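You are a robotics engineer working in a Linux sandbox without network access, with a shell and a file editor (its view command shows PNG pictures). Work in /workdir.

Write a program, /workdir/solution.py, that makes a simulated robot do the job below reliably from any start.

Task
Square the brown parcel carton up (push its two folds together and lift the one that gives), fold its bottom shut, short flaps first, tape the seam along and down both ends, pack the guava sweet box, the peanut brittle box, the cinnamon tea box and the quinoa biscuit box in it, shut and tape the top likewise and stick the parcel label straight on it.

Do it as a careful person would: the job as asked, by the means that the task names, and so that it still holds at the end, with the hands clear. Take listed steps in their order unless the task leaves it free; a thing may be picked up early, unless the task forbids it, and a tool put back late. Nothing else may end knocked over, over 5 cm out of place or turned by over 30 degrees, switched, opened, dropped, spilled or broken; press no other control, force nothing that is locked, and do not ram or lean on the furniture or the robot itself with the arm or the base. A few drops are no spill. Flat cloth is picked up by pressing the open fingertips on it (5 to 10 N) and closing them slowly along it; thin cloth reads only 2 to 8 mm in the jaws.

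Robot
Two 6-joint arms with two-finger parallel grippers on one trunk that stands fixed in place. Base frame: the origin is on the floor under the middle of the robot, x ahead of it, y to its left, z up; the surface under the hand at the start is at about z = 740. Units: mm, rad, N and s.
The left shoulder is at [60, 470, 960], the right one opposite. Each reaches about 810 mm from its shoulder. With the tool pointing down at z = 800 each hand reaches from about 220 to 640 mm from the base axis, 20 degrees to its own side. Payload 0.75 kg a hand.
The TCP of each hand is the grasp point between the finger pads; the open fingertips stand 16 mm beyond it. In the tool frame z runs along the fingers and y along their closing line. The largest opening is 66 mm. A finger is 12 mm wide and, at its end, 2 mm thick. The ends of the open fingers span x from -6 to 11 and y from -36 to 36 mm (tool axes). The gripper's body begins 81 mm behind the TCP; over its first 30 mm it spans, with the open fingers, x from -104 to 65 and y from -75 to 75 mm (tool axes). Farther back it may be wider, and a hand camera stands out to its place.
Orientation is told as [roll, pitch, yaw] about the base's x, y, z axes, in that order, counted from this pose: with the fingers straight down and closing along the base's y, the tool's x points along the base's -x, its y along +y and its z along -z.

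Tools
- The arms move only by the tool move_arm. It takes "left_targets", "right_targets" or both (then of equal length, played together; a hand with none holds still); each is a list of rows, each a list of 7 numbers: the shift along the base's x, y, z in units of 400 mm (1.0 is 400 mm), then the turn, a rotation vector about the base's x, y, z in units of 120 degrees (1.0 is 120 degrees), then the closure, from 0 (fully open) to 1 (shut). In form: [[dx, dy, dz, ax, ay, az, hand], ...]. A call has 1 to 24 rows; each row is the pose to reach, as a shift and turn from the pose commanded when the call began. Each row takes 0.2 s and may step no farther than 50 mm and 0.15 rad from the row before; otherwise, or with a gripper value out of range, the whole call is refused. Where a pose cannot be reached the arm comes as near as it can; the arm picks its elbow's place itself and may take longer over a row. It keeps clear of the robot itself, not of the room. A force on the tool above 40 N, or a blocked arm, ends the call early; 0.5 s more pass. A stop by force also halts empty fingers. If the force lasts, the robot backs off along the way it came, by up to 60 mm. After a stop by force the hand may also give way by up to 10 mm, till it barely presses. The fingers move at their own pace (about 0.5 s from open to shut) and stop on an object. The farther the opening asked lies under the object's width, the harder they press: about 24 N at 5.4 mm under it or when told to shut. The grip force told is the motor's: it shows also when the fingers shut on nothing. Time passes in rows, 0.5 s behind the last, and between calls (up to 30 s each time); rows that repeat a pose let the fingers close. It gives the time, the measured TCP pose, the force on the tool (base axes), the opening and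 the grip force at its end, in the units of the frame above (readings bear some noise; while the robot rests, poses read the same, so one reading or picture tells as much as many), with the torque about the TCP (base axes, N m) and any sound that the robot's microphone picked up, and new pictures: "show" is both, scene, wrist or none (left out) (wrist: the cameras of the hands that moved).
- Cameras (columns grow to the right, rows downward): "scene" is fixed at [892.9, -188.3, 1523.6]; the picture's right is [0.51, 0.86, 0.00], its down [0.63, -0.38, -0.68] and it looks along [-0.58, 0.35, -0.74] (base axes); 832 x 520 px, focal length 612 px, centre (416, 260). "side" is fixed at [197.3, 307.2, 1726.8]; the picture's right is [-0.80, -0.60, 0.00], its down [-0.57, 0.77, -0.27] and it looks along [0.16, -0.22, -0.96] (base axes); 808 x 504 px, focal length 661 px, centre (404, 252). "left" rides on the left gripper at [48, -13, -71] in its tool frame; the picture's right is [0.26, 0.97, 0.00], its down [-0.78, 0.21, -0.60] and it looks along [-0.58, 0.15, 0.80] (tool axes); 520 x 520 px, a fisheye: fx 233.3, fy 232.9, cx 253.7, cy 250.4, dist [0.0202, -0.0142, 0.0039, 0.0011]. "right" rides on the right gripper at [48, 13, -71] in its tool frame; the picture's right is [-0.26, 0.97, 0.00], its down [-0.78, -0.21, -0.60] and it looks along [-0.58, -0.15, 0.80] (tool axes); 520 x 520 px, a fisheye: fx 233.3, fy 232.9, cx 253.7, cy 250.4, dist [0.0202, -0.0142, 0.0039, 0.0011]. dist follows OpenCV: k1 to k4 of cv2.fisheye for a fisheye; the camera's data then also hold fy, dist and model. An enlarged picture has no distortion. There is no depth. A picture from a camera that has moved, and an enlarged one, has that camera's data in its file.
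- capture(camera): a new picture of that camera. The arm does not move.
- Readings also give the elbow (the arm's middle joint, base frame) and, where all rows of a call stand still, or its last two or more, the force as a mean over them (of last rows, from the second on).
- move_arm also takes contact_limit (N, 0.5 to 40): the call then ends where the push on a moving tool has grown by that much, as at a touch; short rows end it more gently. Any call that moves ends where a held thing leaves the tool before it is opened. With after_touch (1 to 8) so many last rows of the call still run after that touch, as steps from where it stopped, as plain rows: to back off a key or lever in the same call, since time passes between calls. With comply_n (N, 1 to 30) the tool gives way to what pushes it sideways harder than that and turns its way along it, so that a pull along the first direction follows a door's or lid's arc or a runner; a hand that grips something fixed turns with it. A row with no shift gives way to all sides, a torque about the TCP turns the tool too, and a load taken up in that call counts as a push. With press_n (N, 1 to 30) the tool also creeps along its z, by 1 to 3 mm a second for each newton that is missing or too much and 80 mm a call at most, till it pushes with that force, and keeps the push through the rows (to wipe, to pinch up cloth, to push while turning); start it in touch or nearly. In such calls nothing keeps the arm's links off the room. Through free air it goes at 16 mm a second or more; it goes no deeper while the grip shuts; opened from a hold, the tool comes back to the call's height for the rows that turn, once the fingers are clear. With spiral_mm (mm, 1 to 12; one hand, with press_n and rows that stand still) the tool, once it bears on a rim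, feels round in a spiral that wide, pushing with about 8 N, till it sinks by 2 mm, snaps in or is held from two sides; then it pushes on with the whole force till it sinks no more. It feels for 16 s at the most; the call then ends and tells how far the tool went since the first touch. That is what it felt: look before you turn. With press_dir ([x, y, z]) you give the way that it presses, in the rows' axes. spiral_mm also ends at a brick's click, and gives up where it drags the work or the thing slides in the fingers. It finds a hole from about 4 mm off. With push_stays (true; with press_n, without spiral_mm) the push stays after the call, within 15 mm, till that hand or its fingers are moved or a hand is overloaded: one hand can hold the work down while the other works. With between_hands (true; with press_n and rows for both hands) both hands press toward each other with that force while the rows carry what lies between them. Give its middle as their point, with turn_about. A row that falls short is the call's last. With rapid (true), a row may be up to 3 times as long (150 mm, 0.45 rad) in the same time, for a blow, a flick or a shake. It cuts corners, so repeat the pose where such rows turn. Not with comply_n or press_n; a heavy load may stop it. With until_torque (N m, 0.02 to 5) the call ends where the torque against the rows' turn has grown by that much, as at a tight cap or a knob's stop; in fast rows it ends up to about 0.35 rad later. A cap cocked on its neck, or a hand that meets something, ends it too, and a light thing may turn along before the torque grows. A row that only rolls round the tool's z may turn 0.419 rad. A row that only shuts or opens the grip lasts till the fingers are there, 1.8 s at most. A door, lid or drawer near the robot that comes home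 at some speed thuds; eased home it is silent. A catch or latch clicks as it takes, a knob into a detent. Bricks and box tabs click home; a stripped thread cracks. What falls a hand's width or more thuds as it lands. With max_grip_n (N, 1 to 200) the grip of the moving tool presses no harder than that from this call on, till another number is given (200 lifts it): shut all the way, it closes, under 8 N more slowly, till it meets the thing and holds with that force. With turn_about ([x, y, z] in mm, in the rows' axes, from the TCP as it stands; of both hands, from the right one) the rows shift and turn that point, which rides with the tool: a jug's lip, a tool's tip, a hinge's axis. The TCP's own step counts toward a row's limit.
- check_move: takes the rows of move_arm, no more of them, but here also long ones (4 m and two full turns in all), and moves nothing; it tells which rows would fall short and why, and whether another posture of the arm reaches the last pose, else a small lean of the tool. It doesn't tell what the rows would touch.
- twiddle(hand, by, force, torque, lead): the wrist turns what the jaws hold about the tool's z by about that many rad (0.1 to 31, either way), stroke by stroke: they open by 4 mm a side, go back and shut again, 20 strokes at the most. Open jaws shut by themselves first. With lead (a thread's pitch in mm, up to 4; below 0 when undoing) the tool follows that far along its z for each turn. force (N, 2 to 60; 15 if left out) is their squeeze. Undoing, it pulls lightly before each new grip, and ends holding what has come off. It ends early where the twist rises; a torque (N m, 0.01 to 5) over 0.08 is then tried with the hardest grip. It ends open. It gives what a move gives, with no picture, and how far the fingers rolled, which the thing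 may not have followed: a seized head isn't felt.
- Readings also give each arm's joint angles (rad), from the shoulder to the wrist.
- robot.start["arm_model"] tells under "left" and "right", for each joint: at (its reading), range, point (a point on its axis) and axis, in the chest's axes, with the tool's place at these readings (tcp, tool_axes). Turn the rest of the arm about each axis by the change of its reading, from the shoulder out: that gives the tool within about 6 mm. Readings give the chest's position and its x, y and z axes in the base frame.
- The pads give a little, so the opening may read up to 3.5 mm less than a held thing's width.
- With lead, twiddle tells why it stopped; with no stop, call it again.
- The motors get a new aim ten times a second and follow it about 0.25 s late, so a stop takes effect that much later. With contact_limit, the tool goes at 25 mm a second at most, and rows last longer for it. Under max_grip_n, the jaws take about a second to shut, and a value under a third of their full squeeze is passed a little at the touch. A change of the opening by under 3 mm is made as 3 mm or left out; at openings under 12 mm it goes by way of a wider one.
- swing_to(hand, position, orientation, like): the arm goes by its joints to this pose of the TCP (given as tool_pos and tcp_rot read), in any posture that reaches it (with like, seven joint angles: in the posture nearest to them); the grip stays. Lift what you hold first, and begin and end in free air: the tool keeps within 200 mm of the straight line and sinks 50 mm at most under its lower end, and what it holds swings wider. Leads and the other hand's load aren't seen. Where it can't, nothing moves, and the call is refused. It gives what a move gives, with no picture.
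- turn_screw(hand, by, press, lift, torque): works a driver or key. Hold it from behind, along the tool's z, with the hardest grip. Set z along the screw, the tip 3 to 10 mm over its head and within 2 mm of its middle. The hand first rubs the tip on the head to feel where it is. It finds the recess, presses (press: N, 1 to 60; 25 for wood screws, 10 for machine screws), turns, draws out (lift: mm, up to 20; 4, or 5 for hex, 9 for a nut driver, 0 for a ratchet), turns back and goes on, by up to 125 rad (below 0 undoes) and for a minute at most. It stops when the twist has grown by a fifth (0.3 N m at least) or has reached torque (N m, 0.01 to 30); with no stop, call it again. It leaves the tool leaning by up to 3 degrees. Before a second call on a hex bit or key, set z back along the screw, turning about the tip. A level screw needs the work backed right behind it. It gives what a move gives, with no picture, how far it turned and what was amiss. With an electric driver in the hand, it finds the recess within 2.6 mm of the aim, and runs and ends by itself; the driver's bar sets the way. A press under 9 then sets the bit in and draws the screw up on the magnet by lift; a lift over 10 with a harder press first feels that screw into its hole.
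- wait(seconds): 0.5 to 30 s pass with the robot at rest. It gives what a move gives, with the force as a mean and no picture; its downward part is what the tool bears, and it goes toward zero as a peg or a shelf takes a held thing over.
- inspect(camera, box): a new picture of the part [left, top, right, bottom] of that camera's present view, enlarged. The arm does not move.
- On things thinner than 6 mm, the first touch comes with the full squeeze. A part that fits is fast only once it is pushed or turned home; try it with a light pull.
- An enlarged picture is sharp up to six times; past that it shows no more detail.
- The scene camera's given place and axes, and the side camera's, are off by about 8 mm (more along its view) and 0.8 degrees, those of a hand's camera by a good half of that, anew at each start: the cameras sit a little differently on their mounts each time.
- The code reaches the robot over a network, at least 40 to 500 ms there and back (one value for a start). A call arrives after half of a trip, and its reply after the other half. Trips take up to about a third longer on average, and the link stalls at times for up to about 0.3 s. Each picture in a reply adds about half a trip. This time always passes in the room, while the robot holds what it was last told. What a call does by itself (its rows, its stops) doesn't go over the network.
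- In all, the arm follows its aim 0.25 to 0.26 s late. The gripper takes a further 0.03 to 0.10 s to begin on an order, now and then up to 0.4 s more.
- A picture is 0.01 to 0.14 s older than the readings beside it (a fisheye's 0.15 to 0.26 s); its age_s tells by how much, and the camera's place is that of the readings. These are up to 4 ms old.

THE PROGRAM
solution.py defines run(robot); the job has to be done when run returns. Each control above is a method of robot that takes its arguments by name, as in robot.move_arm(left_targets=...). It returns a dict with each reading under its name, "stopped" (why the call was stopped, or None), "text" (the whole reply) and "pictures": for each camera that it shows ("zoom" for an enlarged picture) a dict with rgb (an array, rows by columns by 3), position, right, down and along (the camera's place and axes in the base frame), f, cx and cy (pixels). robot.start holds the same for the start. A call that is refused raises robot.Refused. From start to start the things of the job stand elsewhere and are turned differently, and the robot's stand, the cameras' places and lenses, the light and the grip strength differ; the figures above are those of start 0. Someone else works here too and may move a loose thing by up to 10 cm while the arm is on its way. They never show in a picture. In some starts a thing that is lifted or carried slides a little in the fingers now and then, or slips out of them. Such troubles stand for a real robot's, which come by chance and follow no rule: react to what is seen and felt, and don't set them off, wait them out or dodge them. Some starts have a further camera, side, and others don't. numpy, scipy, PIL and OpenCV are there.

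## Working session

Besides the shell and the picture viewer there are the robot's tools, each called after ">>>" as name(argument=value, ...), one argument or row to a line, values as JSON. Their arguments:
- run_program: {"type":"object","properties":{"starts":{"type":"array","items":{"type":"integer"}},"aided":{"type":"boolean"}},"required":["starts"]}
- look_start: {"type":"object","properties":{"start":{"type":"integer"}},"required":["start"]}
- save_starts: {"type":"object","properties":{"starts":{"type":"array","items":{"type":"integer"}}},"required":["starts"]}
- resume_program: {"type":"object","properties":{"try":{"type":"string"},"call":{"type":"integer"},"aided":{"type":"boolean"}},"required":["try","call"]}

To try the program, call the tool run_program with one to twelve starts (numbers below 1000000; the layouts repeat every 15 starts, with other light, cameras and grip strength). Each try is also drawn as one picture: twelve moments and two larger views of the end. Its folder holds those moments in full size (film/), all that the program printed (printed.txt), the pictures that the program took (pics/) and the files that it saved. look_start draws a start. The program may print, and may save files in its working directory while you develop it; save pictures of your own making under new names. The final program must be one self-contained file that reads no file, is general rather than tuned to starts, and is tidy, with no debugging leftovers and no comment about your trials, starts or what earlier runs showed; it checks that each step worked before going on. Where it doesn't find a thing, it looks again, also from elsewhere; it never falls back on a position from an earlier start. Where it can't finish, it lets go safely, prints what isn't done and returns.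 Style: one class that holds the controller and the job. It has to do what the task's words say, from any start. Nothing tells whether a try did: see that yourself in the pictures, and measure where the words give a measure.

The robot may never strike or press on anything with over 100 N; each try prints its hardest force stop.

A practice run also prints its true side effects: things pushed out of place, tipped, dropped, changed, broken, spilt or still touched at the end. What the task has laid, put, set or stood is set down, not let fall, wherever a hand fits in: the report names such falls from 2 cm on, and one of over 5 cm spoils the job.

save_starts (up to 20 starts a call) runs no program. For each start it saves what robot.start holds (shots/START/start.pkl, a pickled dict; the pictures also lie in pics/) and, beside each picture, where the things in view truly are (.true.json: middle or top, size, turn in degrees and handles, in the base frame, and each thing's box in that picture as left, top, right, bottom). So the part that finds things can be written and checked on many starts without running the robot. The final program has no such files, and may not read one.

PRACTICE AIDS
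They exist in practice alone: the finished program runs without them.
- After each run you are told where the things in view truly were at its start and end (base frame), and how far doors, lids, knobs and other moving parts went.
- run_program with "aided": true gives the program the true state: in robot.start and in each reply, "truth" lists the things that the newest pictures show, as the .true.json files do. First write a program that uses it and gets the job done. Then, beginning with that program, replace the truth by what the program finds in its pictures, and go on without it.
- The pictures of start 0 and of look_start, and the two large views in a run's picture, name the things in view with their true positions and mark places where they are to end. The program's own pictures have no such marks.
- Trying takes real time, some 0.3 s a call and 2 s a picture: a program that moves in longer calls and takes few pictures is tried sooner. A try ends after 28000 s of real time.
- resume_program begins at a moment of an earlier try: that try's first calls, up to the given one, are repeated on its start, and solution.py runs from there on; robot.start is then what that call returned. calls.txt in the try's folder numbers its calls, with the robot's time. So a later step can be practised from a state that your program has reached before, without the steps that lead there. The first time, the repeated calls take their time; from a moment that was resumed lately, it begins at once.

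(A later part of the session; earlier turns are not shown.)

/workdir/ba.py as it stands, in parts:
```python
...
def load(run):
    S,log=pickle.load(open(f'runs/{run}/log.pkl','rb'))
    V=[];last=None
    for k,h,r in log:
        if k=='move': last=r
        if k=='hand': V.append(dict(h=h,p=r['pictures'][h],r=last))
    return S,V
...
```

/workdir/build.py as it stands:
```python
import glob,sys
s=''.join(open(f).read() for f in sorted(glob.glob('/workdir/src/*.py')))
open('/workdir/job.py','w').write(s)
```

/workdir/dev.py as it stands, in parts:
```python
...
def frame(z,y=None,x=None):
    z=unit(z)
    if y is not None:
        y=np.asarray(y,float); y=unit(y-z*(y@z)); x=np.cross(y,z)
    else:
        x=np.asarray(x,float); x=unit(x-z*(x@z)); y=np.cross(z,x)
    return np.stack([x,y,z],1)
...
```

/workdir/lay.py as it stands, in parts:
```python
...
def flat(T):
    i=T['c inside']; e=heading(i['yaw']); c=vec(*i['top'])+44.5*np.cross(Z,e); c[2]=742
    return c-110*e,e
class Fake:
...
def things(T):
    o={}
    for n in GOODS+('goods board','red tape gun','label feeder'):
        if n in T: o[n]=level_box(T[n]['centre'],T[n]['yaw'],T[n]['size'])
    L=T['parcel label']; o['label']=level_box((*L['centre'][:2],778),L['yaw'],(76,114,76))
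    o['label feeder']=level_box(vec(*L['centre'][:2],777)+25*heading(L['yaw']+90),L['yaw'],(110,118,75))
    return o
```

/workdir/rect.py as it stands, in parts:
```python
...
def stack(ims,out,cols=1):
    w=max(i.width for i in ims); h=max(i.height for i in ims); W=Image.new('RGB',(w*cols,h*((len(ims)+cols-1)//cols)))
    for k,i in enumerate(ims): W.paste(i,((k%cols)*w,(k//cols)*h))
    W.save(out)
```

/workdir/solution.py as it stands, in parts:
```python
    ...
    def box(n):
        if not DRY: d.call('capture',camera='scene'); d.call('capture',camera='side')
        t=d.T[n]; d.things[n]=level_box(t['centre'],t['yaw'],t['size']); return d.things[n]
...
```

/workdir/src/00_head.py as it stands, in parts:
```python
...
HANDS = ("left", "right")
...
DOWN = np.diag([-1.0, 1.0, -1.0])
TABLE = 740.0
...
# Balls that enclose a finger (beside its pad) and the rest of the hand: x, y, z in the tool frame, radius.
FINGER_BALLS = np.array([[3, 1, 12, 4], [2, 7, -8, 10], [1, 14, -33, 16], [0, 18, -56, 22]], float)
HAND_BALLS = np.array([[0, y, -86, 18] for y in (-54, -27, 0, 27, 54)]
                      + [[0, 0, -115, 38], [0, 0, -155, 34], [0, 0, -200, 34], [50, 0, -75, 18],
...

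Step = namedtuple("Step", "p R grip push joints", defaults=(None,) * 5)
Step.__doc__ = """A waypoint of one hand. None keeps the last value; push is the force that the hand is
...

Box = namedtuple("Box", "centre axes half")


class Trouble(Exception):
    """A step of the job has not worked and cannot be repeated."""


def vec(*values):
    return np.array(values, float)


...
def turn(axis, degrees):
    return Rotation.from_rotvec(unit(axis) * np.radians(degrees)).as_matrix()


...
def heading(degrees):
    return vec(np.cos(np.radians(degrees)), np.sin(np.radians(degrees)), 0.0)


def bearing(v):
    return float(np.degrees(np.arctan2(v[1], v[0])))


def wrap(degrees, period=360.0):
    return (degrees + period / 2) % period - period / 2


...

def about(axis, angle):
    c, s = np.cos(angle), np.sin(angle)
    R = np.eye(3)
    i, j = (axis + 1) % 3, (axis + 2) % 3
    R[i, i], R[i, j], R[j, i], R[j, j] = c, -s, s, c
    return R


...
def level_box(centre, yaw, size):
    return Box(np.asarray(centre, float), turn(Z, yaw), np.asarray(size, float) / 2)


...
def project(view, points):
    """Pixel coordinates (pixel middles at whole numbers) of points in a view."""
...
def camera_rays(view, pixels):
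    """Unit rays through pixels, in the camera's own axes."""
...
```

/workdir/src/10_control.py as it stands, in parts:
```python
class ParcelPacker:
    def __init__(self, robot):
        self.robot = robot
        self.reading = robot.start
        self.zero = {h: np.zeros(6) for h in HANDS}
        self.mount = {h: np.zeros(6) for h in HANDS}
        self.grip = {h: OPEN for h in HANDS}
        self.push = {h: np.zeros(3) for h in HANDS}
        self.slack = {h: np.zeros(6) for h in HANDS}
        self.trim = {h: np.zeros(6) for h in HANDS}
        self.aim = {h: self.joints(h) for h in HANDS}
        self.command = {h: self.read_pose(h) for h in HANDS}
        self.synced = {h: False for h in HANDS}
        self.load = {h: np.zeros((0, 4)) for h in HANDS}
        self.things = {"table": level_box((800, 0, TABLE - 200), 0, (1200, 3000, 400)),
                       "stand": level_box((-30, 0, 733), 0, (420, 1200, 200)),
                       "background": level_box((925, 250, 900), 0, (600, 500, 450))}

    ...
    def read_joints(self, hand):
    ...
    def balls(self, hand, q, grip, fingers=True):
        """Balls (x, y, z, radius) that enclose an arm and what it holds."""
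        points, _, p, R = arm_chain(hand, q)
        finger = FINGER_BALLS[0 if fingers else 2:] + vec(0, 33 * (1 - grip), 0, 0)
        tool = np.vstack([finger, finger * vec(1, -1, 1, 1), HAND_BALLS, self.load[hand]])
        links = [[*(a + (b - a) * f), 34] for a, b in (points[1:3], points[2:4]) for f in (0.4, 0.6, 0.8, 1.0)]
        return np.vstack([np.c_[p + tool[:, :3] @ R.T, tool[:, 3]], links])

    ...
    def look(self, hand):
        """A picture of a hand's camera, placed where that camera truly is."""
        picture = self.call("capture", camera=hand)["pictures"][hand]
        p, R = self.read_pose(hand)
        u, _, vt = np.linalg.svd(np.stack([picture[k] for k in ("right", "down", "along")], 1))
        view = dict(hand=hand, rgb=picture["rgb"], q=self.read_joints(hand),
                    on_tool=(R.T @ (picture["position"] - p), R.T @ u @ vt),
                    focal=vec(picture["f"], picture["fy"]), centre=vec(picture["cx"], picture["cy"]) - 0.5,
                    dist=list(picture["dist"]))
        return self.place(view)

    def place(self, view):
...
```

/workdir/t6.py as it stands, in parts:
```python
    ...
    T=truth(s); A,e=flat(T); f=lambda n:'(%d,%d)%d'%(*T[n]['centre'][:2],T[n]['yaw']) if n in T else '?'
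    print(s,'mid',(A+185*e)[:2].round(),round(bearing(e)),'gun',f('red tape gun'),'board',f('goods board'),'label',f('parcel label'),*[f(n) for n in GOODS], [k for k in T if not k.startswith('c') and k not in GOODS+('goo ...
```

```bash
cd /workdir; cp -r src src_old; python3 - <<'EOF'
s=open('src/00_head.py').read()
s=s.replace('''FINGER_BALLS = np.array([[3, 1, 12, 4], [2, 7, -8, 10], [1, 14, -33, 16], [0, 18, -56, 22]], float)
''','''FINGER_BALLS = np.array([[3, 1, 13, 4], [3, 3, 5, 7], [2, 7, -8, 10], [1, 10, -20, 13], [1, 14, -33, 16],
                         [0, 18, -56, 22]], float)
''')
s=s.replace('''Step = namedtuple(''','''CAMERA = np.array([48.0, 0.0, -71.0])

# Colours: hue and its tolerance (degrees), least saturation.
CARD, RED, WHITE = (44, 21, 0.22), (0, 13, 0.3), None
# Goods: colour and size.
GOODS = {"guava sweet box": ((330, 20, 0.22), (80, 50, 38)), "peanut brittle box": ((33, 14, 0.58), (75, 45, 35)),
         "cinnamon tea box": ((105, 30, 0.4), (70, 50, 40)), "quinoa biscuit box": ((214, 20, 0.42), (80, 45, 36))}
BOARD = 9.0

# Carton: x runs across the seam, away from the robot, and y along it, to the left.
# A place is (x, y, degrees). STATION is where both hands reach all flaps and both ends of the seam.
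STATION = np.array([415.0, 258.0, -12.0])
PACKING = np.array([430.0, 328.0, -12.0])
FLAPS = {"left": (0, 1), "right": (0, -1), "far": (1, 0), "near": (-1, 0)}
FLAP = 76.0
UPRIGHT, INVERTED = 103.0, 177.0
# Angle of a flap (degrees) and how far from its crease a fingertip pushes it.
FLAP_ARC = ((0, 62), (10, 61), (20, 60), (30, 58), (45, 56), (60, 53), (75, 50), (90, 47))

# Tape gun: x runs from the handle to the roller, z along the roll's axle.
GUN_GRASP, GUN_ROLLER = np.array([-52.0, -13.0, 29.0]), np.array([135.0, -44.5, 29.0])
GUN_BALLS = np.array([[57, 14, 29, 34], [3, 14, 29, 34], [30, 41, 29, 34], [30, -13, 29, 34], [135, -44, 41, 17],
                      [135, -44, 17, 17], [95, -22, 29, 30]], float)
GUN_WEIGHT = 3.5
LABEL_HEIGHT = 75.0

Step = namedtuple(''')
s=s.replace('''class Trouble(Exception):
    """A step of the job has not worked and cannot be repeated."""
''','''Trouble = RuntimeError
''').replace('''Box = namedtuple("Box", "centre axes half")


Trouble''','''Box = namedtuple("Box", "centre axes half")

Trouble''')
s=s.replace('''def about(axis''','''def slanted(lean, way, roll):
    """The tool orientation that leans toward a bearing; with no roll the camera is on the upper side."""
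    return turn(Z, way) @ turn(Y, -lean) @ turn(Z, roll + 180) @ DOWN


def about(axis''')
s+='''
def placed(place, points):
    """Points of a thing's own frame, whose origin is on the table, in the base frame."""
    return vec(place[0], place[1], TABLE) + points @ about(2, np.radians(place[2])).T


def bounds(place, shape):
    """The upright box that encloses a shape and reaches down to the table."""
    low, high = shape.min((0, 1)) * vec(1, 1, 0), shape.max((0, 1))
    return level_box(placed(place, (low + high) / 2), place[2], high - low)


def sheet(corner, side, other):
    """The outline of a parallelogram. A shape is an array of such outlines."""
    f = np.linspace(0, 1, 6, endpoint=False)[:, None]
    return corner + np.vstack([f * side, side + f * other, other + (1 - f) * side, (1 - f) * other])


def block(low, high):
    low, high = vec(*low), vec(*high)
    edges = np.diag(high - low)
    return np.array([sheet(corner, sign * edges[i - 1], sign * edges[i - 2])
                     for i in range(3) for corner, sign in ((low, 1), (high, -1))])


def disc(centre, radius):
    return np.array([[centre + radius * heading(degrees) for degrees in range(0, 360, 15)]])


def tube_shape(angle, length=253.0):
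    """The carton lying, with its walls at an angle (degrees); cut short, its far end is shut."""
    wall = vec(0, -145 * np.cos(np.radians(angle)), 4 + 154 * np.sin(np.radians(angle)))
    corner = vec(-126.5, 114 - wall[1] / 2, 0)
    return np.array([sheet(corner + shift, length * X, side) for shift, side in
                     ((0, wall), (0, -228 * Y), (wall, -228 * Y), (-228 * Y, wall))]
                    + [sheet(corner + length * X, wall, -228 * Y)] * (length < 253))


def on_flap(flap, angle, radius, along=0.0):
    """A point of a flap's outer face, from the middle of the rim, and that face's normal."""
    out = vec(*FLAPS[flap], 0)
    c, s = np.cos(np.radians(angle)), np.sin(np.radians(angle))
    crease = out * vec(77, 112, 0) - 3.5 * abs(out[1]) * Z + along * np.abs(np.cross(Z, out))
    normal = c * out + s * Z
    return crease + radius * (c * Z - s * out) + 2 * normal, normal


def standing_shape(height, left, right, far, near):
    """The carton standing, with the angles (degrees) of its upper flaps."""
    faces = list(block((-79, -114, 0), (79, 114, height)))
    for flap, angle in zip(FLAPS, (left, right, far, near)):
        half = 74 if flap in HANDS else 110
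        corner, edge, end = (on_flap(flap, angle, *where)[0] for where in ((0, -half), (FLAP, -half), (0, half)))
        faces.append(sheet(corner + height * Z, edge - corner, end - corner))
    return np.array(faces)


def goods_shape(name, foot):
    """The coloured upper part of a box."""
    length, width, height = GOODS[name][1]
    return block((-length / 2, -width / 2, foot + 0.5 * height), (length / 2, width / 2, foot + height))


def label_shape(height):
    return sheet(vec(-57, -38, height), 114 * X, 76 * Y)[None]


GUN_SHAPE = np.vstack([block((-153, -24, 14), (-29, -2, 44)), disc(vec(30, 14, 54), 37.5)])

'''
open('src/00_head.py','w').write(s)

s=open('src/10_control.py').read()
s=s.replace("FINGER_BALLS[0 if fingers else 2:]","FINGER_BALLS[0 if fingers else 4:]")
s=s.replace('''        self.things = {"table"''','''        self.tint = {h: np.ones(3) for h in HANDS}
        self.places, self.shapes = {}, {}
        self.things = {"table"''')
s=s.replace('''                    dist=list(picture["dist"]))
        return self.place(view)
''','''                    dist=list(picture["dist"]),
                    arms=[(h, self.read_joints(h), 1 - self.width(h) / 66) for h in HANDS])
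        return self.place(view)
''')
open('src/10_control.py','w').write(s)
EOF
cat > src/15_sight.py <<'EOF'

    # ------------------------------------------------------------------ finding things

    def unhidden(self, view):
        """The rays of a view's pixels in the base frame, and which pixels the arms leave free."""
        if "free" not in view:
            rows, columns = view["rgb"].shape[:2]
            pixels = np.stack(np.meshgrid(np.arange(columns), np.arange(rows)), -1)
            rays = (camera_rays(view, pixels) @ view["R"].T).astype(np.float32)
            free = (np.linalg.norm(pixels - view["centre"], axis=-1) < 1.1 * view["focal"][0])
            for hand, q, grip in view["arms"]:
                for *centre, radius in self.balls(hand, q + self.zero[hand], grip):
                    way = centre - view["p"]
                    distance = np.linalg.norm(way)
                    if distance > radius + 22:
                        free &= rays @ way.astype(np.float32) < np.sqrt(distance ** 2 - (radius + 2) ** 2)
            view["rays"], view["free"] = rays, free
        return view["rays"], view["free"]

    def table_colour(self, view):
        """The mean colour of the bare table in a view; None if too little of it shows."""
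        rays, free = self.unhidden(view)
        hits = view["p"] + rays * ((TABLE - view["p"][2]) / np.minimum(rays[..., 2:], -0.01))
        pixels = view["rgb"][free & (np.abs(hits[..., 0] - 480) < 130) & (np.abs(hits[..., 1] - 150) < 520)]
        pixels = pixels[(pixels.min(1) > 0.72 * pixels.max(1)) & (pixels.min(1) > 60)]
        return np.median(pixels, 0) if len(pixels) > 2000 else None

    def evidence(self, view, colour):
        """For each pixel, how far it speaks for (up to 1) or against (down to -1) a colour."""
        rgb = cv2.GaussianBlur((view["rgb"] / self.tint[view["hand"]]).astype(np.float32), (0, 0), 0.7)
        if colour is WHITE:
            table = self.table_colour(view)
            level = 170.0 if table is None else min(1.35 * table.min(), (table.min() + 250) / 2)
            return np.clip((view["rgb"].min(2) - level) / 10, -1, 1).astype(np.float32) * self.unhidden(view)[1]
        hue, saturation, value = cv2.split(cv2.cvtColor(rgb, cv2.COLOR_RGB2HSV))
        match = np.minimum((colour[1] - np.abs(wrap(hue - colour[0]))) / 4, (saturation - colour[2]) / 0.1)
        return np.clip(match, -1, 1) * np.clip((value - 20) / 25, 0, 1) * self.unhidden(view)[1]

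    @staticmethod
    def silhouette(view, faces):
        mask = np.zeros(view["rgb"].shape[:2], np.uint8)
        for face in np.round(16 * np.clip(project(view, faces), -500, 1000)).astype(np.int32):
            cv2.fillPoly(mask, [face], 1, shift=4)
        return mask

    def agreement(self, views, maps, faces):
        """The evidence inside the silhouettes of some faces."""
        masks = (self.silhouette(view, faces) for view in views)
        return sum(cv2.mean(evidence, mask)[0] * cv2.countNonZero(mask) for evidence, mask in zip(maps, masks))

    def sharpness(self, views, maps, faces):
        """How clearly the outline of some faces shows: 1 at best, 0 or less where it doesn't."""
        contrast, length = 0.0, 150.0
        for view, evidence in zip(views, maps):
            mask, brush = self.silhouette(view, faces), np.ones((9, 9), np.uint8)
            band = 2.0 * mask - cv2.erode(mask, brush) - cv2.dilate(mask, brush)
            contrast, length = contrast + (band * evidence).sum(), length + np.abs(band * evidence).sum()
        return contrast / length

    @staticmethod
    def climb(merit, start, steps, finest):
        """The nearest maximum of a function, by trying steps that are halved in turn."""
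        best, steps = (merit(start), start), np.diag(steps)
        while steps[0, 0] >= finest:
            before = best[0]
            for step in steps:
                best = max([best] + [(merit(x), x) for x in (best[1] + step, best[1] - step)], key=lambda t: t[0])
            if best[0] <= before:
                steps = steps / 2
        return best

    def search(self, views, maps, shape, near, radius):
        """The place in a circle at which a shape fits best, as seen from above."""
        cell, reach = 5.0, np.linalg.norm(shape[..., :2], axis=-1).max() + 20
        half, count = int(reach / cell), int((radius + reach) / cell)
        x, y = np.meshgrid(*(c + cell * np.arange(-count, count + 1) for c in near[:2]))
        plane = np.stack([x, y, np.full_like(x, TABLE + shape[..., 2].max())], -1)
        seen = [cv2.remap(evidence, project(view, plane).astype(np.float32), None, cv2.INTER_LINEAR)
                for view, evidence in zip(views, maps)]
        above = sum(seen) / (sum(map(np.abs, seen)) + 0.5)
        allowed, found = np.hypot(x - near[0], y - near[1]) <= radius, []
        for yaw in range(-90, 90, 9):
            template = np.zeros((2 * half + 1,) * 2, np.uint8)
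            for face in np.round(placed((0, 0, yaw), shape)[..., :2] / cell + half).astype(np.int32):
                cv2.fillPoly(template, [face], 1)
            ring = cv2.dilate(template, np.ones((7, 7), np.uint8)) - template
            score = cv2.filter2D(above, -1, template / template.sum() - 0.6 * ring / ring.sum()) - 9 * ~allowed
            found.append((score.max(), x.flat[score.argmax()], y.flat[score.argmax()], yaw))
        return vec(*max(found)[1:])

    def find(self, name, views, colour, shapes, near=None, radius=130.0):
        """Finds a thing, notes its place and tells which of some shapes it has; None if it doesn't show."""
        maps = [self.evidence(view, colour) for view in views]
        starts = [self.places[name]] if near is None else []
        starts.append(self.search(views, maps, shapes[0], starts[0] if near is None else near, radius))
        fits = []
        for index, shape in enumerate(shapes):
            for start in starts:
                fits.append((*self.climb(lambda place: self.agreement(views, maps, placed(place, shape)),
                                         start, vec(8, 8, 4), 0.25), index))
            starts = [max(fits, key=lambda fit: fit[0])[1]]
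        _, place, index = max(fits, key=lambda fit: fit[0])
        self.quality = self.sharpness(views, maps, placed(place, shapes[index]))
        if self.quality < 0.45:
            return None
        self.note(name, place, shapes[index])
        return index

    def note(self, name, place, shape):
        self.places[name], self.shapes[name], self.things[name] = vec(*place), shape, bounds(place, shape)
EOF
python3 build.py; cat > t7.py <<'EOF'
from job import *
import pickle,time,lay
from PIL import Image
np.set_printoptions(precision=1,suppress=True,linewidth=220)
ims=[]
for s in (0,8,11):
    key,zero,mount,views,T=pickle.load(open(f'runs/011_start{s}/views.pkl','rb'))
    d=ParcelPacker(lay.Fake(s)); d.zero,d.mount=zero,mount
    for i,v in enumerate(views):
        v['arms']=[(w['hand'],w['q'],0) for w in views[i//2*2:i//2*2+2]]; d.place(v)
    t=time.time()
    for h in HANDS:
        c=[d.table_colour(v) for v in views if v['hand']==h]; c=np.array([x for x in c if x is not None]); d.tint[h]=np.median(c/c.mean(1,keepdims=True),0); print(h,c.mean(1),d.tint[h]*100)
    print('t',time.time()-t)
    A,e=lay.flat(T); tr={'carton':(*(A+185*e)[:2],bearing(e)+90),'gun':(*T['red tape gun']['centre'][:2],T['red tape gun']['yaw']),'label':(*T['parcel label']['centre'][:2],T['parcel label']['yaw']+90)}
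    for n in GOODS: tr[n]=(*T[n]['centre'][:2],T[n]['yaw'])
    todo=[('carton',CARD,[tube_shape(2)]),('gun',RED,[GUN_SHAPE]),('label',WHITE,[label_shape(75)])]+[(n,GOODS[n][0],[goods_shape(n,9),goods_shape(n,0)]) for n in GOODS]
    for n,c,sh in todo:
        t=time.time(); i=d.find(n,views,c,sh,(450,150),600); err=d.places.get(n,np.nan)-vec(*tr[n]); err[2]=wrap(err[2],180)
        print(s,n,i,err,'q %.2f t %.1f'%(d.quality,time.time()-t))
    row=[]
    for i in (0,2,3,5):
        v=views[i]; im=v['rgb'].copy(); im[~v['free']]=im[~v['free']]//2+vec(0,0,90).astype(np.uint8)
        for n in d.places:
            m=d.silhouette(v,placed(d.places[n],d.shapes[n])); im[(cv2.dilate(m,np.ones((3,3),np.uint8))-m)>0]=(0,255,255)
        row.append(im)
    ims.append(np.hstack(row))
Image.fromarray(np.vstack(ims)).resize((1664,1248)).save('v/m.png')
EOF
python3 t7.py
```

```text
left [153.3 131.  158.7 160.7 138.  126.  164.7 187.7 173.7] [100.8 101.7  97.3]
right [138.7 133.7 132.3 144.7 136.7 133.7 141.3 131.3 131.7] [100.2 102.5  97.3]
t 1.4596238136291504
0 carton 0 [-4.6  4.   0. ] q 0.78 t 0.8
0 gun 0 [-0.8  1.8  1.4] q 0.74 t 0.7
0 label 0 [-1.5  2.8  1.5] q 0.77 t 1.1
0 guava sweet box 0 [-3.2  0.8 -0.2] q 0.65 t 0.9
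0 peanut brittle box None [nan nan nan] q 0.27 t 0.9
0 cinnamon tea box 1 [1.  4.8 1.2] q 0.50 t 0.9
0 quinoa biscuit box 0 [-2.2  1.   0. ] q 0.67 t 0.9
left [172.7 161.3 146.  162.  147.3 145.7 184.3 173.  157.7] [101.5 103.1  95.1]
right [171.  172.  162.3 152.7 164.7 165.3 172.  159.3 175.3] [104.4 103.5  92.3]
t 1.3626501560211182
8 carton 0 [ 1.5 -1.3 -0. ] q 0.82 t 0.7
8 gun 0 [ 9.2 -4.2  0. ] q 0.75 t 0.8
8 label 0 [3.  1.5 0.2] q 0.77 t 1.1
8 guava sweet box None [nan nan nan] q 0.28 t 1.0
8 peanut brittle box None [nan nan nan] q 0.33 t 1.0
8 cinnamon tea box None [nan nan nan] q 0.44 t 0.9
8 quinoa biscuit box 0 [0.2 1.  1. ] q 0.62 t 1.0
left [194.3 190.7 196.  201.3 186.3 175.7 192.  197.3 187.7] [106.6 100.2  93.4]
right [176.3 150.3 142.  164.  145.7 143.  141.  142.  149.3] [104.3 100.6  95.1]
t 1.3349592685699463
11 carton 0 [-0.1 -1.1  0.2] q 0.81 t 0.8
11 gun 0 [ 6.2 -1.2  2.5] q 0.60 t 1.0
11 label 0 [ 0.5  2.  -0.1] q 0.63 t 1.0
11 guava sweet box None [nan nan nan] q 0.37 t 0.8
11 peanut brittle box None [nan nan nan] q 0.38 t 0.8
11 cinnamon tea box 0 [-1.   0.   0.8] q 0.62 t 1.0
11 quinoa biscuit box 0 [-3.   0.5 -0.2] q 0.66 t 0.9
```

View /workdir/v/m.png

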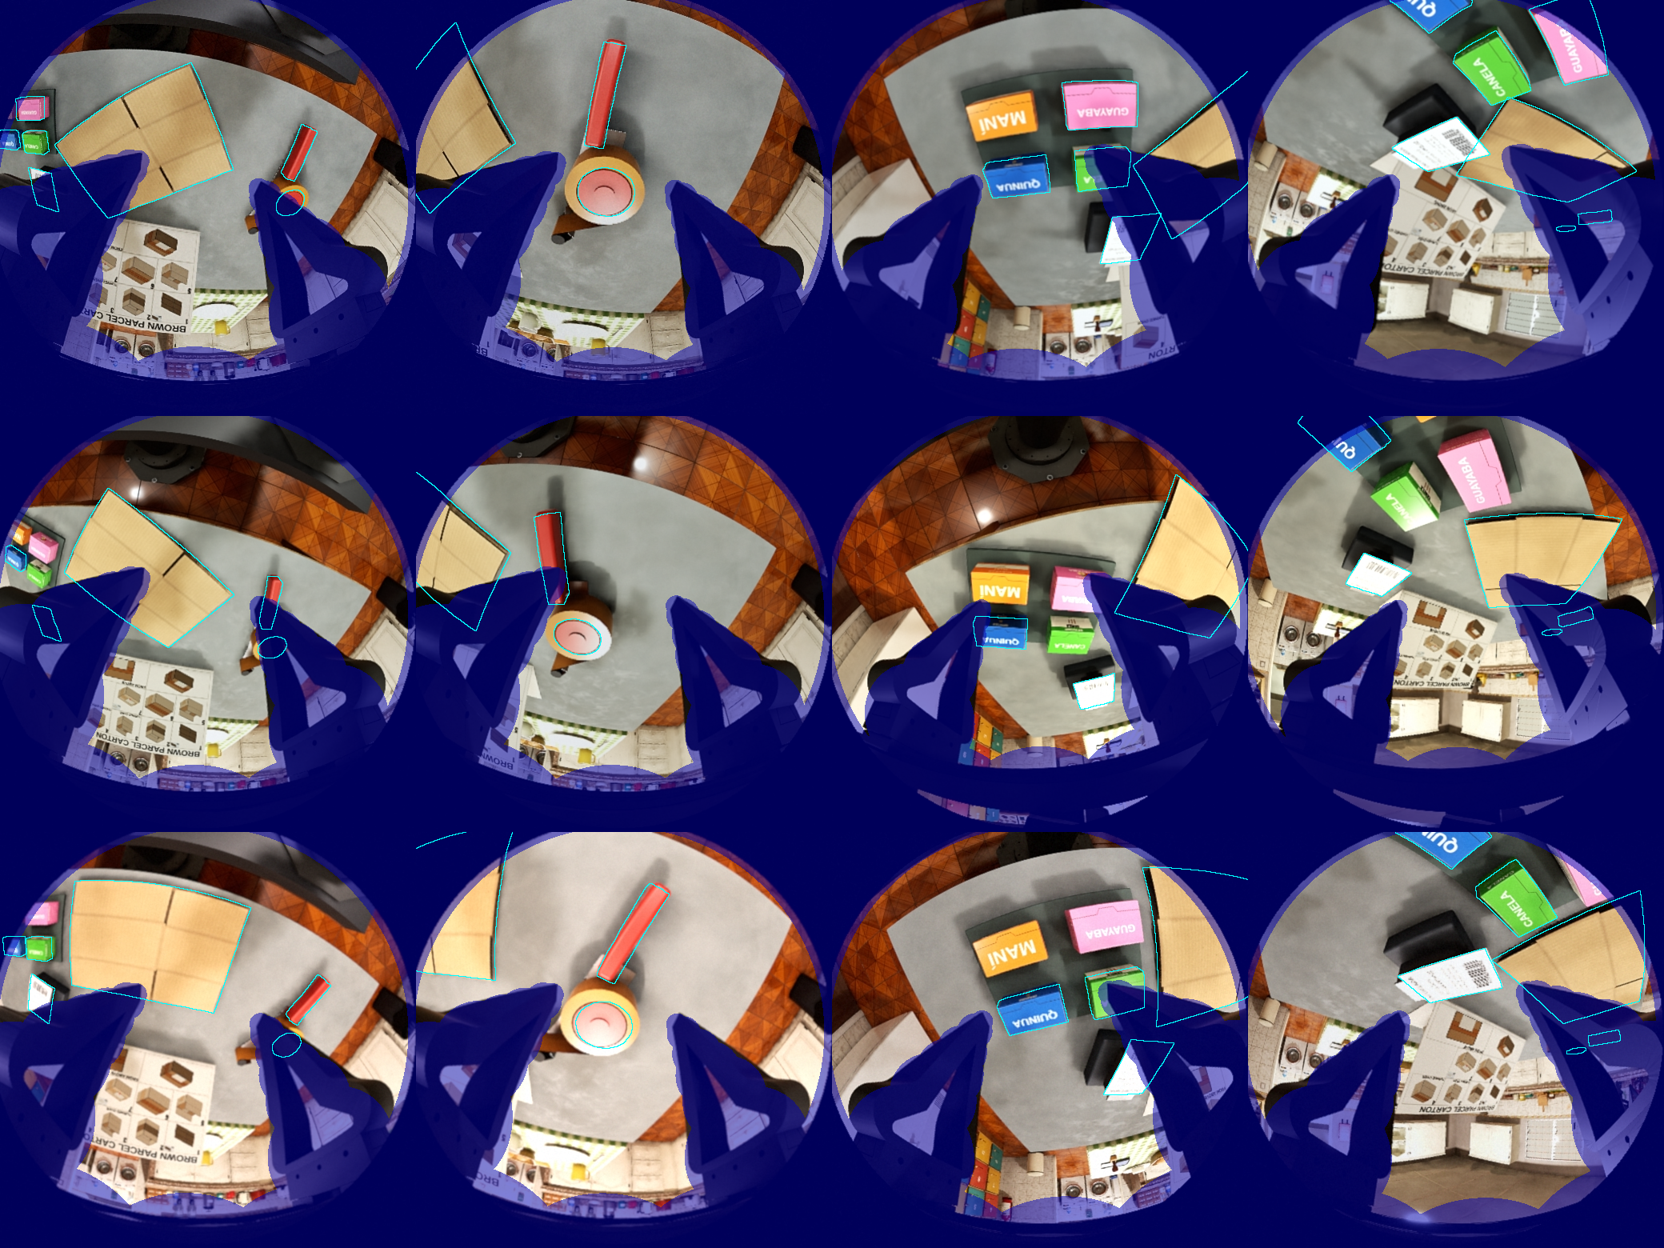

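```bash
cd /workdir && cat src/00_head.py
```

```text
"""Square, tape, pack, close and label a parcel carton with two arms.

Lengths are mm, forces N and angles rad unless a name or a docstring says degrees.
A pose is a pair (position, rotation matrix) in the base frame.
"""
from collections import namedtuple

import cv2
import numpy as np
from scipy import ndimage
from scipy.optimize import least_squares
from scipy.spatial.transform import Rotation

HANDS = ("left", "right")
X, Y, Z = np.eye(3)
DOWN = np.diag([-1.0, 1.0, -1.0])
TABLE = 740.0

# Arm: link lengths, joint ranges and the stiffness of the joint servos (N mm / rad).
UPPER_ARM = np.array([59.55, 0.0, 300.0])
UPPER_LENGTH = float(np.linalg.norm(UPPER_ARM))
STRAIGHT = float(np.arctan2(UPPER_ARM[0], UPPER_ARM[2]))
FOREARM, HAND_LENGTH, FINGERTIP = 300.0, 199.8, 16.0
JOINT_RANGE = np.array([[-3.05, 3.05], [-1.81, 1.22], [0.04, 3.10],
                        [-3.05, 3.05], [-1.83, 2.19], [-3.05, 3.05]])
STIFFNESS = np.array([86.0, 330.0, 220.0, 48.0, 105.0, 30.0]) * 1e3
OPEN, SHUT = 0.0, 1.0
TIP = np.array([3.0, 0.0, FINGERTIP])
# Balls that enclose a finger (beside its pad) and the rest of the hand: x, y, z in the tool frame, radius.
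FINGER_BALLS = np.array([[3, 1, 13, 4], [3, 3, 5, 7], [2, 7, -8, 10], [1, 10, -20, 13], [1, 14, -33, 16],
                         [0, 18, -56, 22]], float)
HAND_BALLS = np.array([[0, y, -86, 18] for y in (-54, -27, 0, 27, 54)]
                      + [[0, 0, -115, 38], [0, 0, -155, 34], [0, 0, -200, 34], [50, 0, -75, 18],
                         [-45, 0, -125, 20], [-82, 0, -125, 32]], float)

CAMERA = np.array([48.0, 0.0, -71.0])

# Colours: hue and its tolerance (degrees), least saturation.
CARD, RED, WHITE = (44, 21, 0.22), (0, 13, 0.3), None
# Goods: colour and size.
GOODS = {"guava sweet box": ((330, 20, 0.22), (80, 50, 38)), "peanut brittle box": ((33, 14, 0.58), (75, 45, 35)),
         "cinnamon tea box": ((105, 30, 0.4), (70, 50, 40)), "quinoa biscuit box": ((214, 20, 0.42), (80, 45, 36))}
BOARD = 9.0

# Carton: x runs across the seam, away from the robot, and y along it, to the left.
# A place is (x, y, degrees). STATION is where both hands reach all flaps and both ends of the seam.
STATION = np.array([415.0, 258.0, -12.0])
PACKING = np.array([430.0, 328.0, -12.0])
FLAPS = {"left": (0, 1), "right": (0, -1), "far": (1, 0), "near": (-1, 0)}
FLAP = 76.0
UPRIGHT, INVERTED = 103.0, 177.0
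# Angle of a flap (degrees) and how far from its crease a fingertip pushes it.
FLAP_ARC = ((0, 62), (10, 61), (20, 60), (30, 58), (45, 56), (60, 53), (75, 50), (90, 47))

# Tape gun: x runs from the handle to the roller, z along the roll's axle.
GUN_GRASP, GUN_ROLLER = np.array([-52.0, -13.0, 29.0]), np.array([135.0, -44.5, 29.0])
GUN_BALLS = np.array([[57, 14, 29, 34], [3, 14, 29, 34], [30, 41, 29, 34], [30, -13, 29, 34], [135, -44, 41, 17],
                      [135, -44, 17, 17], [95, -22, 29, 30]], float)
GUN_WEIGHT = 3.5
LABEL_HEIGHT = 75.0

Step = namedtuple("Step", "p R grip push joints", defaults=(None,) * 5)
Step.__doc__ = """A waypoint of one hand. None keeps the last value; push is the force that the hand is
to exert there; with joints (True or a posture) the way there is straight in joint space."""

Box = namedtuple("Box", "centre axes half")

Trouble = RuntimeError


def vec(*values):
    return np.array(values, float)


def unit(v):
    v = np.asarray(v, float)
    return v / np.linalg.norm(v, axis=-1, keepdims=True)


def turn(axis, degrees):
    return Rotation.from_rotvec(unit(axis) * np.radians(degrees)).as_matrix()


def rotvec(R):
    return Rotation.from_matrix(R).as_rotvec()


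def from_rotvec(v):
    return Rotation.from_rotvec(v).as_matrix()


def heading(degrees):
    return vec(np.cos(np.radians(degrees)), np.sin(np.radians(degrees)), 0.0)


def bearing(v):
    return float(np.degrees(np.arctan2(v[1], v[0])))


def wrap(degrees, period=360.0):
    return (degrees + period / 2) % period - period / 2


def leaning(toward, degrees):
    """The direction that leans from straight down toward a level direction."""
    return unit(toward) * np.sin(np.radians(degrees)) - Z * np.cos(np.radians(degrees))


def tool_axes(z, x=None, y=None):
    """The tool orientation with the fingers along z and its x or y as near as can be to the one given."""
    z = unit(z)
    if x is not None:
        x = unit(x - z * (z @ x))
        return np.stack([x, np.cross(z, x), z], 1)
    y = unit(y - z * (z @ y))
    return np.stack([np.cross(y, z), y, z], 1)


def slanted(lean, way, roll):
    """The tool orientation that leans toward a bearing; with no roll the camera is on the upper side."""
    return turn(Z, way) @ turn(Y, -lean) @ turn(Z, roll + 180) @ DOWN


def about(axis, angle):
    c, s = np.cos(angle), np.sin(angle)
    R = np.eye(3)
    i, j = (axis + 1) % 3, (axis + 2) % 3
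    R[i, i], R[i, j], R[j, i], R[j, j] = c, -s, s, c
    return R


def side_of(hand):
    return -1.0 if hand == "left" else 1.0


def shoulder(hand):
    return vec(60.0, -470.0 * side_of(hand), 960.0)


def arm_chain(hand, q):
    """Points on and directions of the six joint axes, and the tool's pose."""
    s = side_of(hand)
    waist = about(2, s * q[0])
    elbow = shoulder(hand) + waist @ about(1, q[1]) @ UPPER_ARM
    fore = waist @ about(1, q[1] + q[2] - np.pi / 2)
    wrist = elbow + FOREARM * fore[:, 0]
    rolled = fore @ about(0, s * q[3])
    last = rolled @ about(1, q[4]) @ about(0, s * q[5])
    points = np.array([shoulder(hand), shoulder(hand), elbow, wrist, wrist, wrist])
    axes = np.array([s * Z, waist[:, 1], waist[:, 1], s * fore[:, 0], rolled[:, 1], s * last[:, 0]])
    return points, axes, wrist + HAND_LENGTH * last[:, 0], last @ about(1, np.pi / 2)


def forward(hand, q):
    return arm_chain(hand, q)[2:]


def jacobian(hand, q):
    points, axes, p, _ = arm_chain(hand, q)
    return np.vstack([np.cross(axes, p - points).T, axes.T])


def inverse(hand, p, R, near=None):
    """Elbow-up joint angles for a pose (nearest to a posture, else with the least forearm roll)."""
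    s = side_of(hand)
    w = p - HAND_LENGTH * R[:, 2] - shoulder(hand)
    upper, reach = UPPER_LENGTH, np.linalg.norm(w)
    if not 60 < reach < upper + FOREARM - 0.2:
        return None
    waist = np.arctan2(w[1], w[0])
    lift = (np.arctan2(np.hypot(w[0], w[1]), w[2]) - STRAIGHT
            - np.arccos((upper ** 2 + reach ** 2 - FOREARM ** 2) / (2 * upper * reach)))
    bend = np.pi + STRAIGHT - np.arccos((upper ** 2 + FOREARM ** 2 - reach ** 2) / (2 * upper * FOREARM))
    M = (about(2, waist) @ about(1, lift + bend - np.pi / 2)).T @ R @ about(1, -np.pi / 2)
    postures = []
    for f in (1, -1):
        q = vec(s * waist, lift, bend, s * np.arctan2(f * M[1, 0], -f * M[2, 0]),
                f * np.arccos(np.clip(M[0, 0], -1, 1)), s * np.arctan2(f * M[0, 1], f * M[0, 2]))
        if near is not None:
            q[[3, 5]] += 2 * np.pi * np.round((near - q)[[3, 5]] / (2 * np.pi))
        postures.append(q)
    return min(postures, key=lambda q: abs(q[3]) if near is None else np.abs(q - near).sum())


def within_range(q, margin=0.0):
    return q is not None and bool(np.all(q > JOINT_RANGE[:, 0] + margin) and np.all(q < JOINT_RANGE[:, 1] - margin))


def reaching(point, R, spot=TIP, **more):
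    """The waypoint that brings a spot of the tool frame, the fingertips unless told, to a point."""
    return Step(point - R @ spot, R, **more)


def level_box(centre, yaw, size):
    return Box(np.asarray(centre, float), turn(Z, yaw), np.asarray(size, float) / 2)


def box_distance(box, points):
    d = np.abs((points - box.centre) @ box.axes) - box.half
    return np.linalg.norm(np.maximum(d, 0), axis=-1) + np.minimum(d.max(-1), 0)


def project(view, points):
    """Pixel coordinates (pixel middles at whole numbers) of points in a view."""
    d = (np.asarray(points, float) - view["p"]) @ view["R"]
    if view["dist"] is None:
        scale = 1 / np.maximum(d[..., 2], 1e-6)
    else:
        r = np.hypot(d[..., 0], d[..., 1]) + 1e-9
        angle = np.arctan2(r, d[..., 2])
        scale = angle * np.polyval([*view["dist"][::-1], 1.0], np.minimum(angle, 1.7) ** 2) / r
    return view["centre"] + view["focal"] * d[..., :2] * scale[..., None]


def camera_rays(view, pixels):
    """Unit rays through pixels, in the camera's own axes."""
    m = (np.asarray(pixels, float) - view["centre"]) / view["focal"]
    if view["dist"] is None:
        return unit(np.concatenate([m, np.ones_like(m[..., :1])], -1))
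    r = np.linalg.norm(m, axis=-1, keepdims=True) + 1e-9
    angle = r
    for _ in range(8):
        angle = r / np.polyval([*view["dist"][::-1], 1.0], angle ** 2)
    return np.concatenate([np.sin(angle) * m / r, np.cos(angle)], -1)



def placed(place, points):
    """Points of a thing's own frame, whose origin is on the table, in the base frame."""
    return vec(place[0], place[1], TABLE) + points @ about(2, np.radians(place[2])).T


def bounds(place, shape):
    """The upright box that encloses a shape and reaches down to the table."""
    low, high = shape.min((0, 1)) * vec(1, 1, 0), shape.max((0, 1))
    return level_box(placed(place, (low + high) / 2), place[2], high - low)


def sheet(corner, side, other):
    """The outline of a parallelogram. A shape is an array of such outlines."""
    f = np.linspace(0, 1, 6, endpoint=False)[:, None]
    return corner + np.vstack([f * side, side + f * other, other + (1 - f) * side, (1 - f) * other])


def block(low, high):
    low, high = vec(*low), vec(*high)
    edges = np.diag(high - low)
    return np.array([sheet(corner, sign * edges[i - 1], sign * edges[i - 2])
                     for i in range(3) for corner, sign in ((low, 1), (high, -1))])


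def disc(centre, radius):
    return np.array([[centre + radius * heading(degrees) for degrees in range(0, 360, 15)]])


def tube_shape(angle, length=253.0):
    """The carton lying, with its walls at an angle (degrees); cut short, its far end is shut."""
    wall = vec(0, -145 * np.cos(np.radians(angle)), 4 + 154 * np.sin(np.radians(angle)))
    corner = vec(-126.5, 114 - wall[1] / 2, 0)
    return np.array([sheet(corner + shift, length * X, side) for shift, side in
                     ((0, wall), (0, -228 * Y), (wall, -228 * Y), (-228 * Y, wall))]
                    + [sheet(corner + length * X, wall, -228 * Y)] * (length < 253))


def on_flap(flap, angle, radius, along=0.0):
    """A point of a flap's outer face, from the middle of the rim, and that face's normal."""
    out = vec(*FLAPS[flap], 0)
    c, s = np.cos(np.radians(angle)), np.sin(np.radians(angle))
    crease = out * vec(77, 112, 0) - 3.5 * abs(out[1]) * Z + along * np.abs(np.cross(Z, out))
    normal = c * out + s * Z
    return crease + radius * (c * Z - s * out) + 2 * normal, normal


def standing_shape(height, left, right, far, near):
    """The carton standing, with the angles (degrees) of its upper flaps."""
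    faces = list(block((-79, -114, 0), (79, 114, height)))
    for flap, angle in zip(FLAPS, (left, right, far, near)):
        half = 74 if flap in HANDS else 110
        corner, edge, end = (on_flap(flap, angle, *where)[0] for where in ((0, -half), (FLAP, -half), (0, half)))
        faces.append(sheet(corner + height * Z, edge - corner, end - corner))
    return np.array(faces)


def goods_shape(name, foot):
    """The coloured upper part of a box."""
    length, width, height = GOODS[name][1]
    return block((-length / 2, -width / 2, foot + 0.5 * height), (length / 2, width / 2, foot + height))


def label_shape(height):
    return sheet(vec(-57, -38, height), 114 * X, 76 * Y)[None]


GUN_SHAPE = np.vstack([block((-153, -24, 14), (-29, -2, 44)), disc(vec(30, 14, 54), 37.5)])
```

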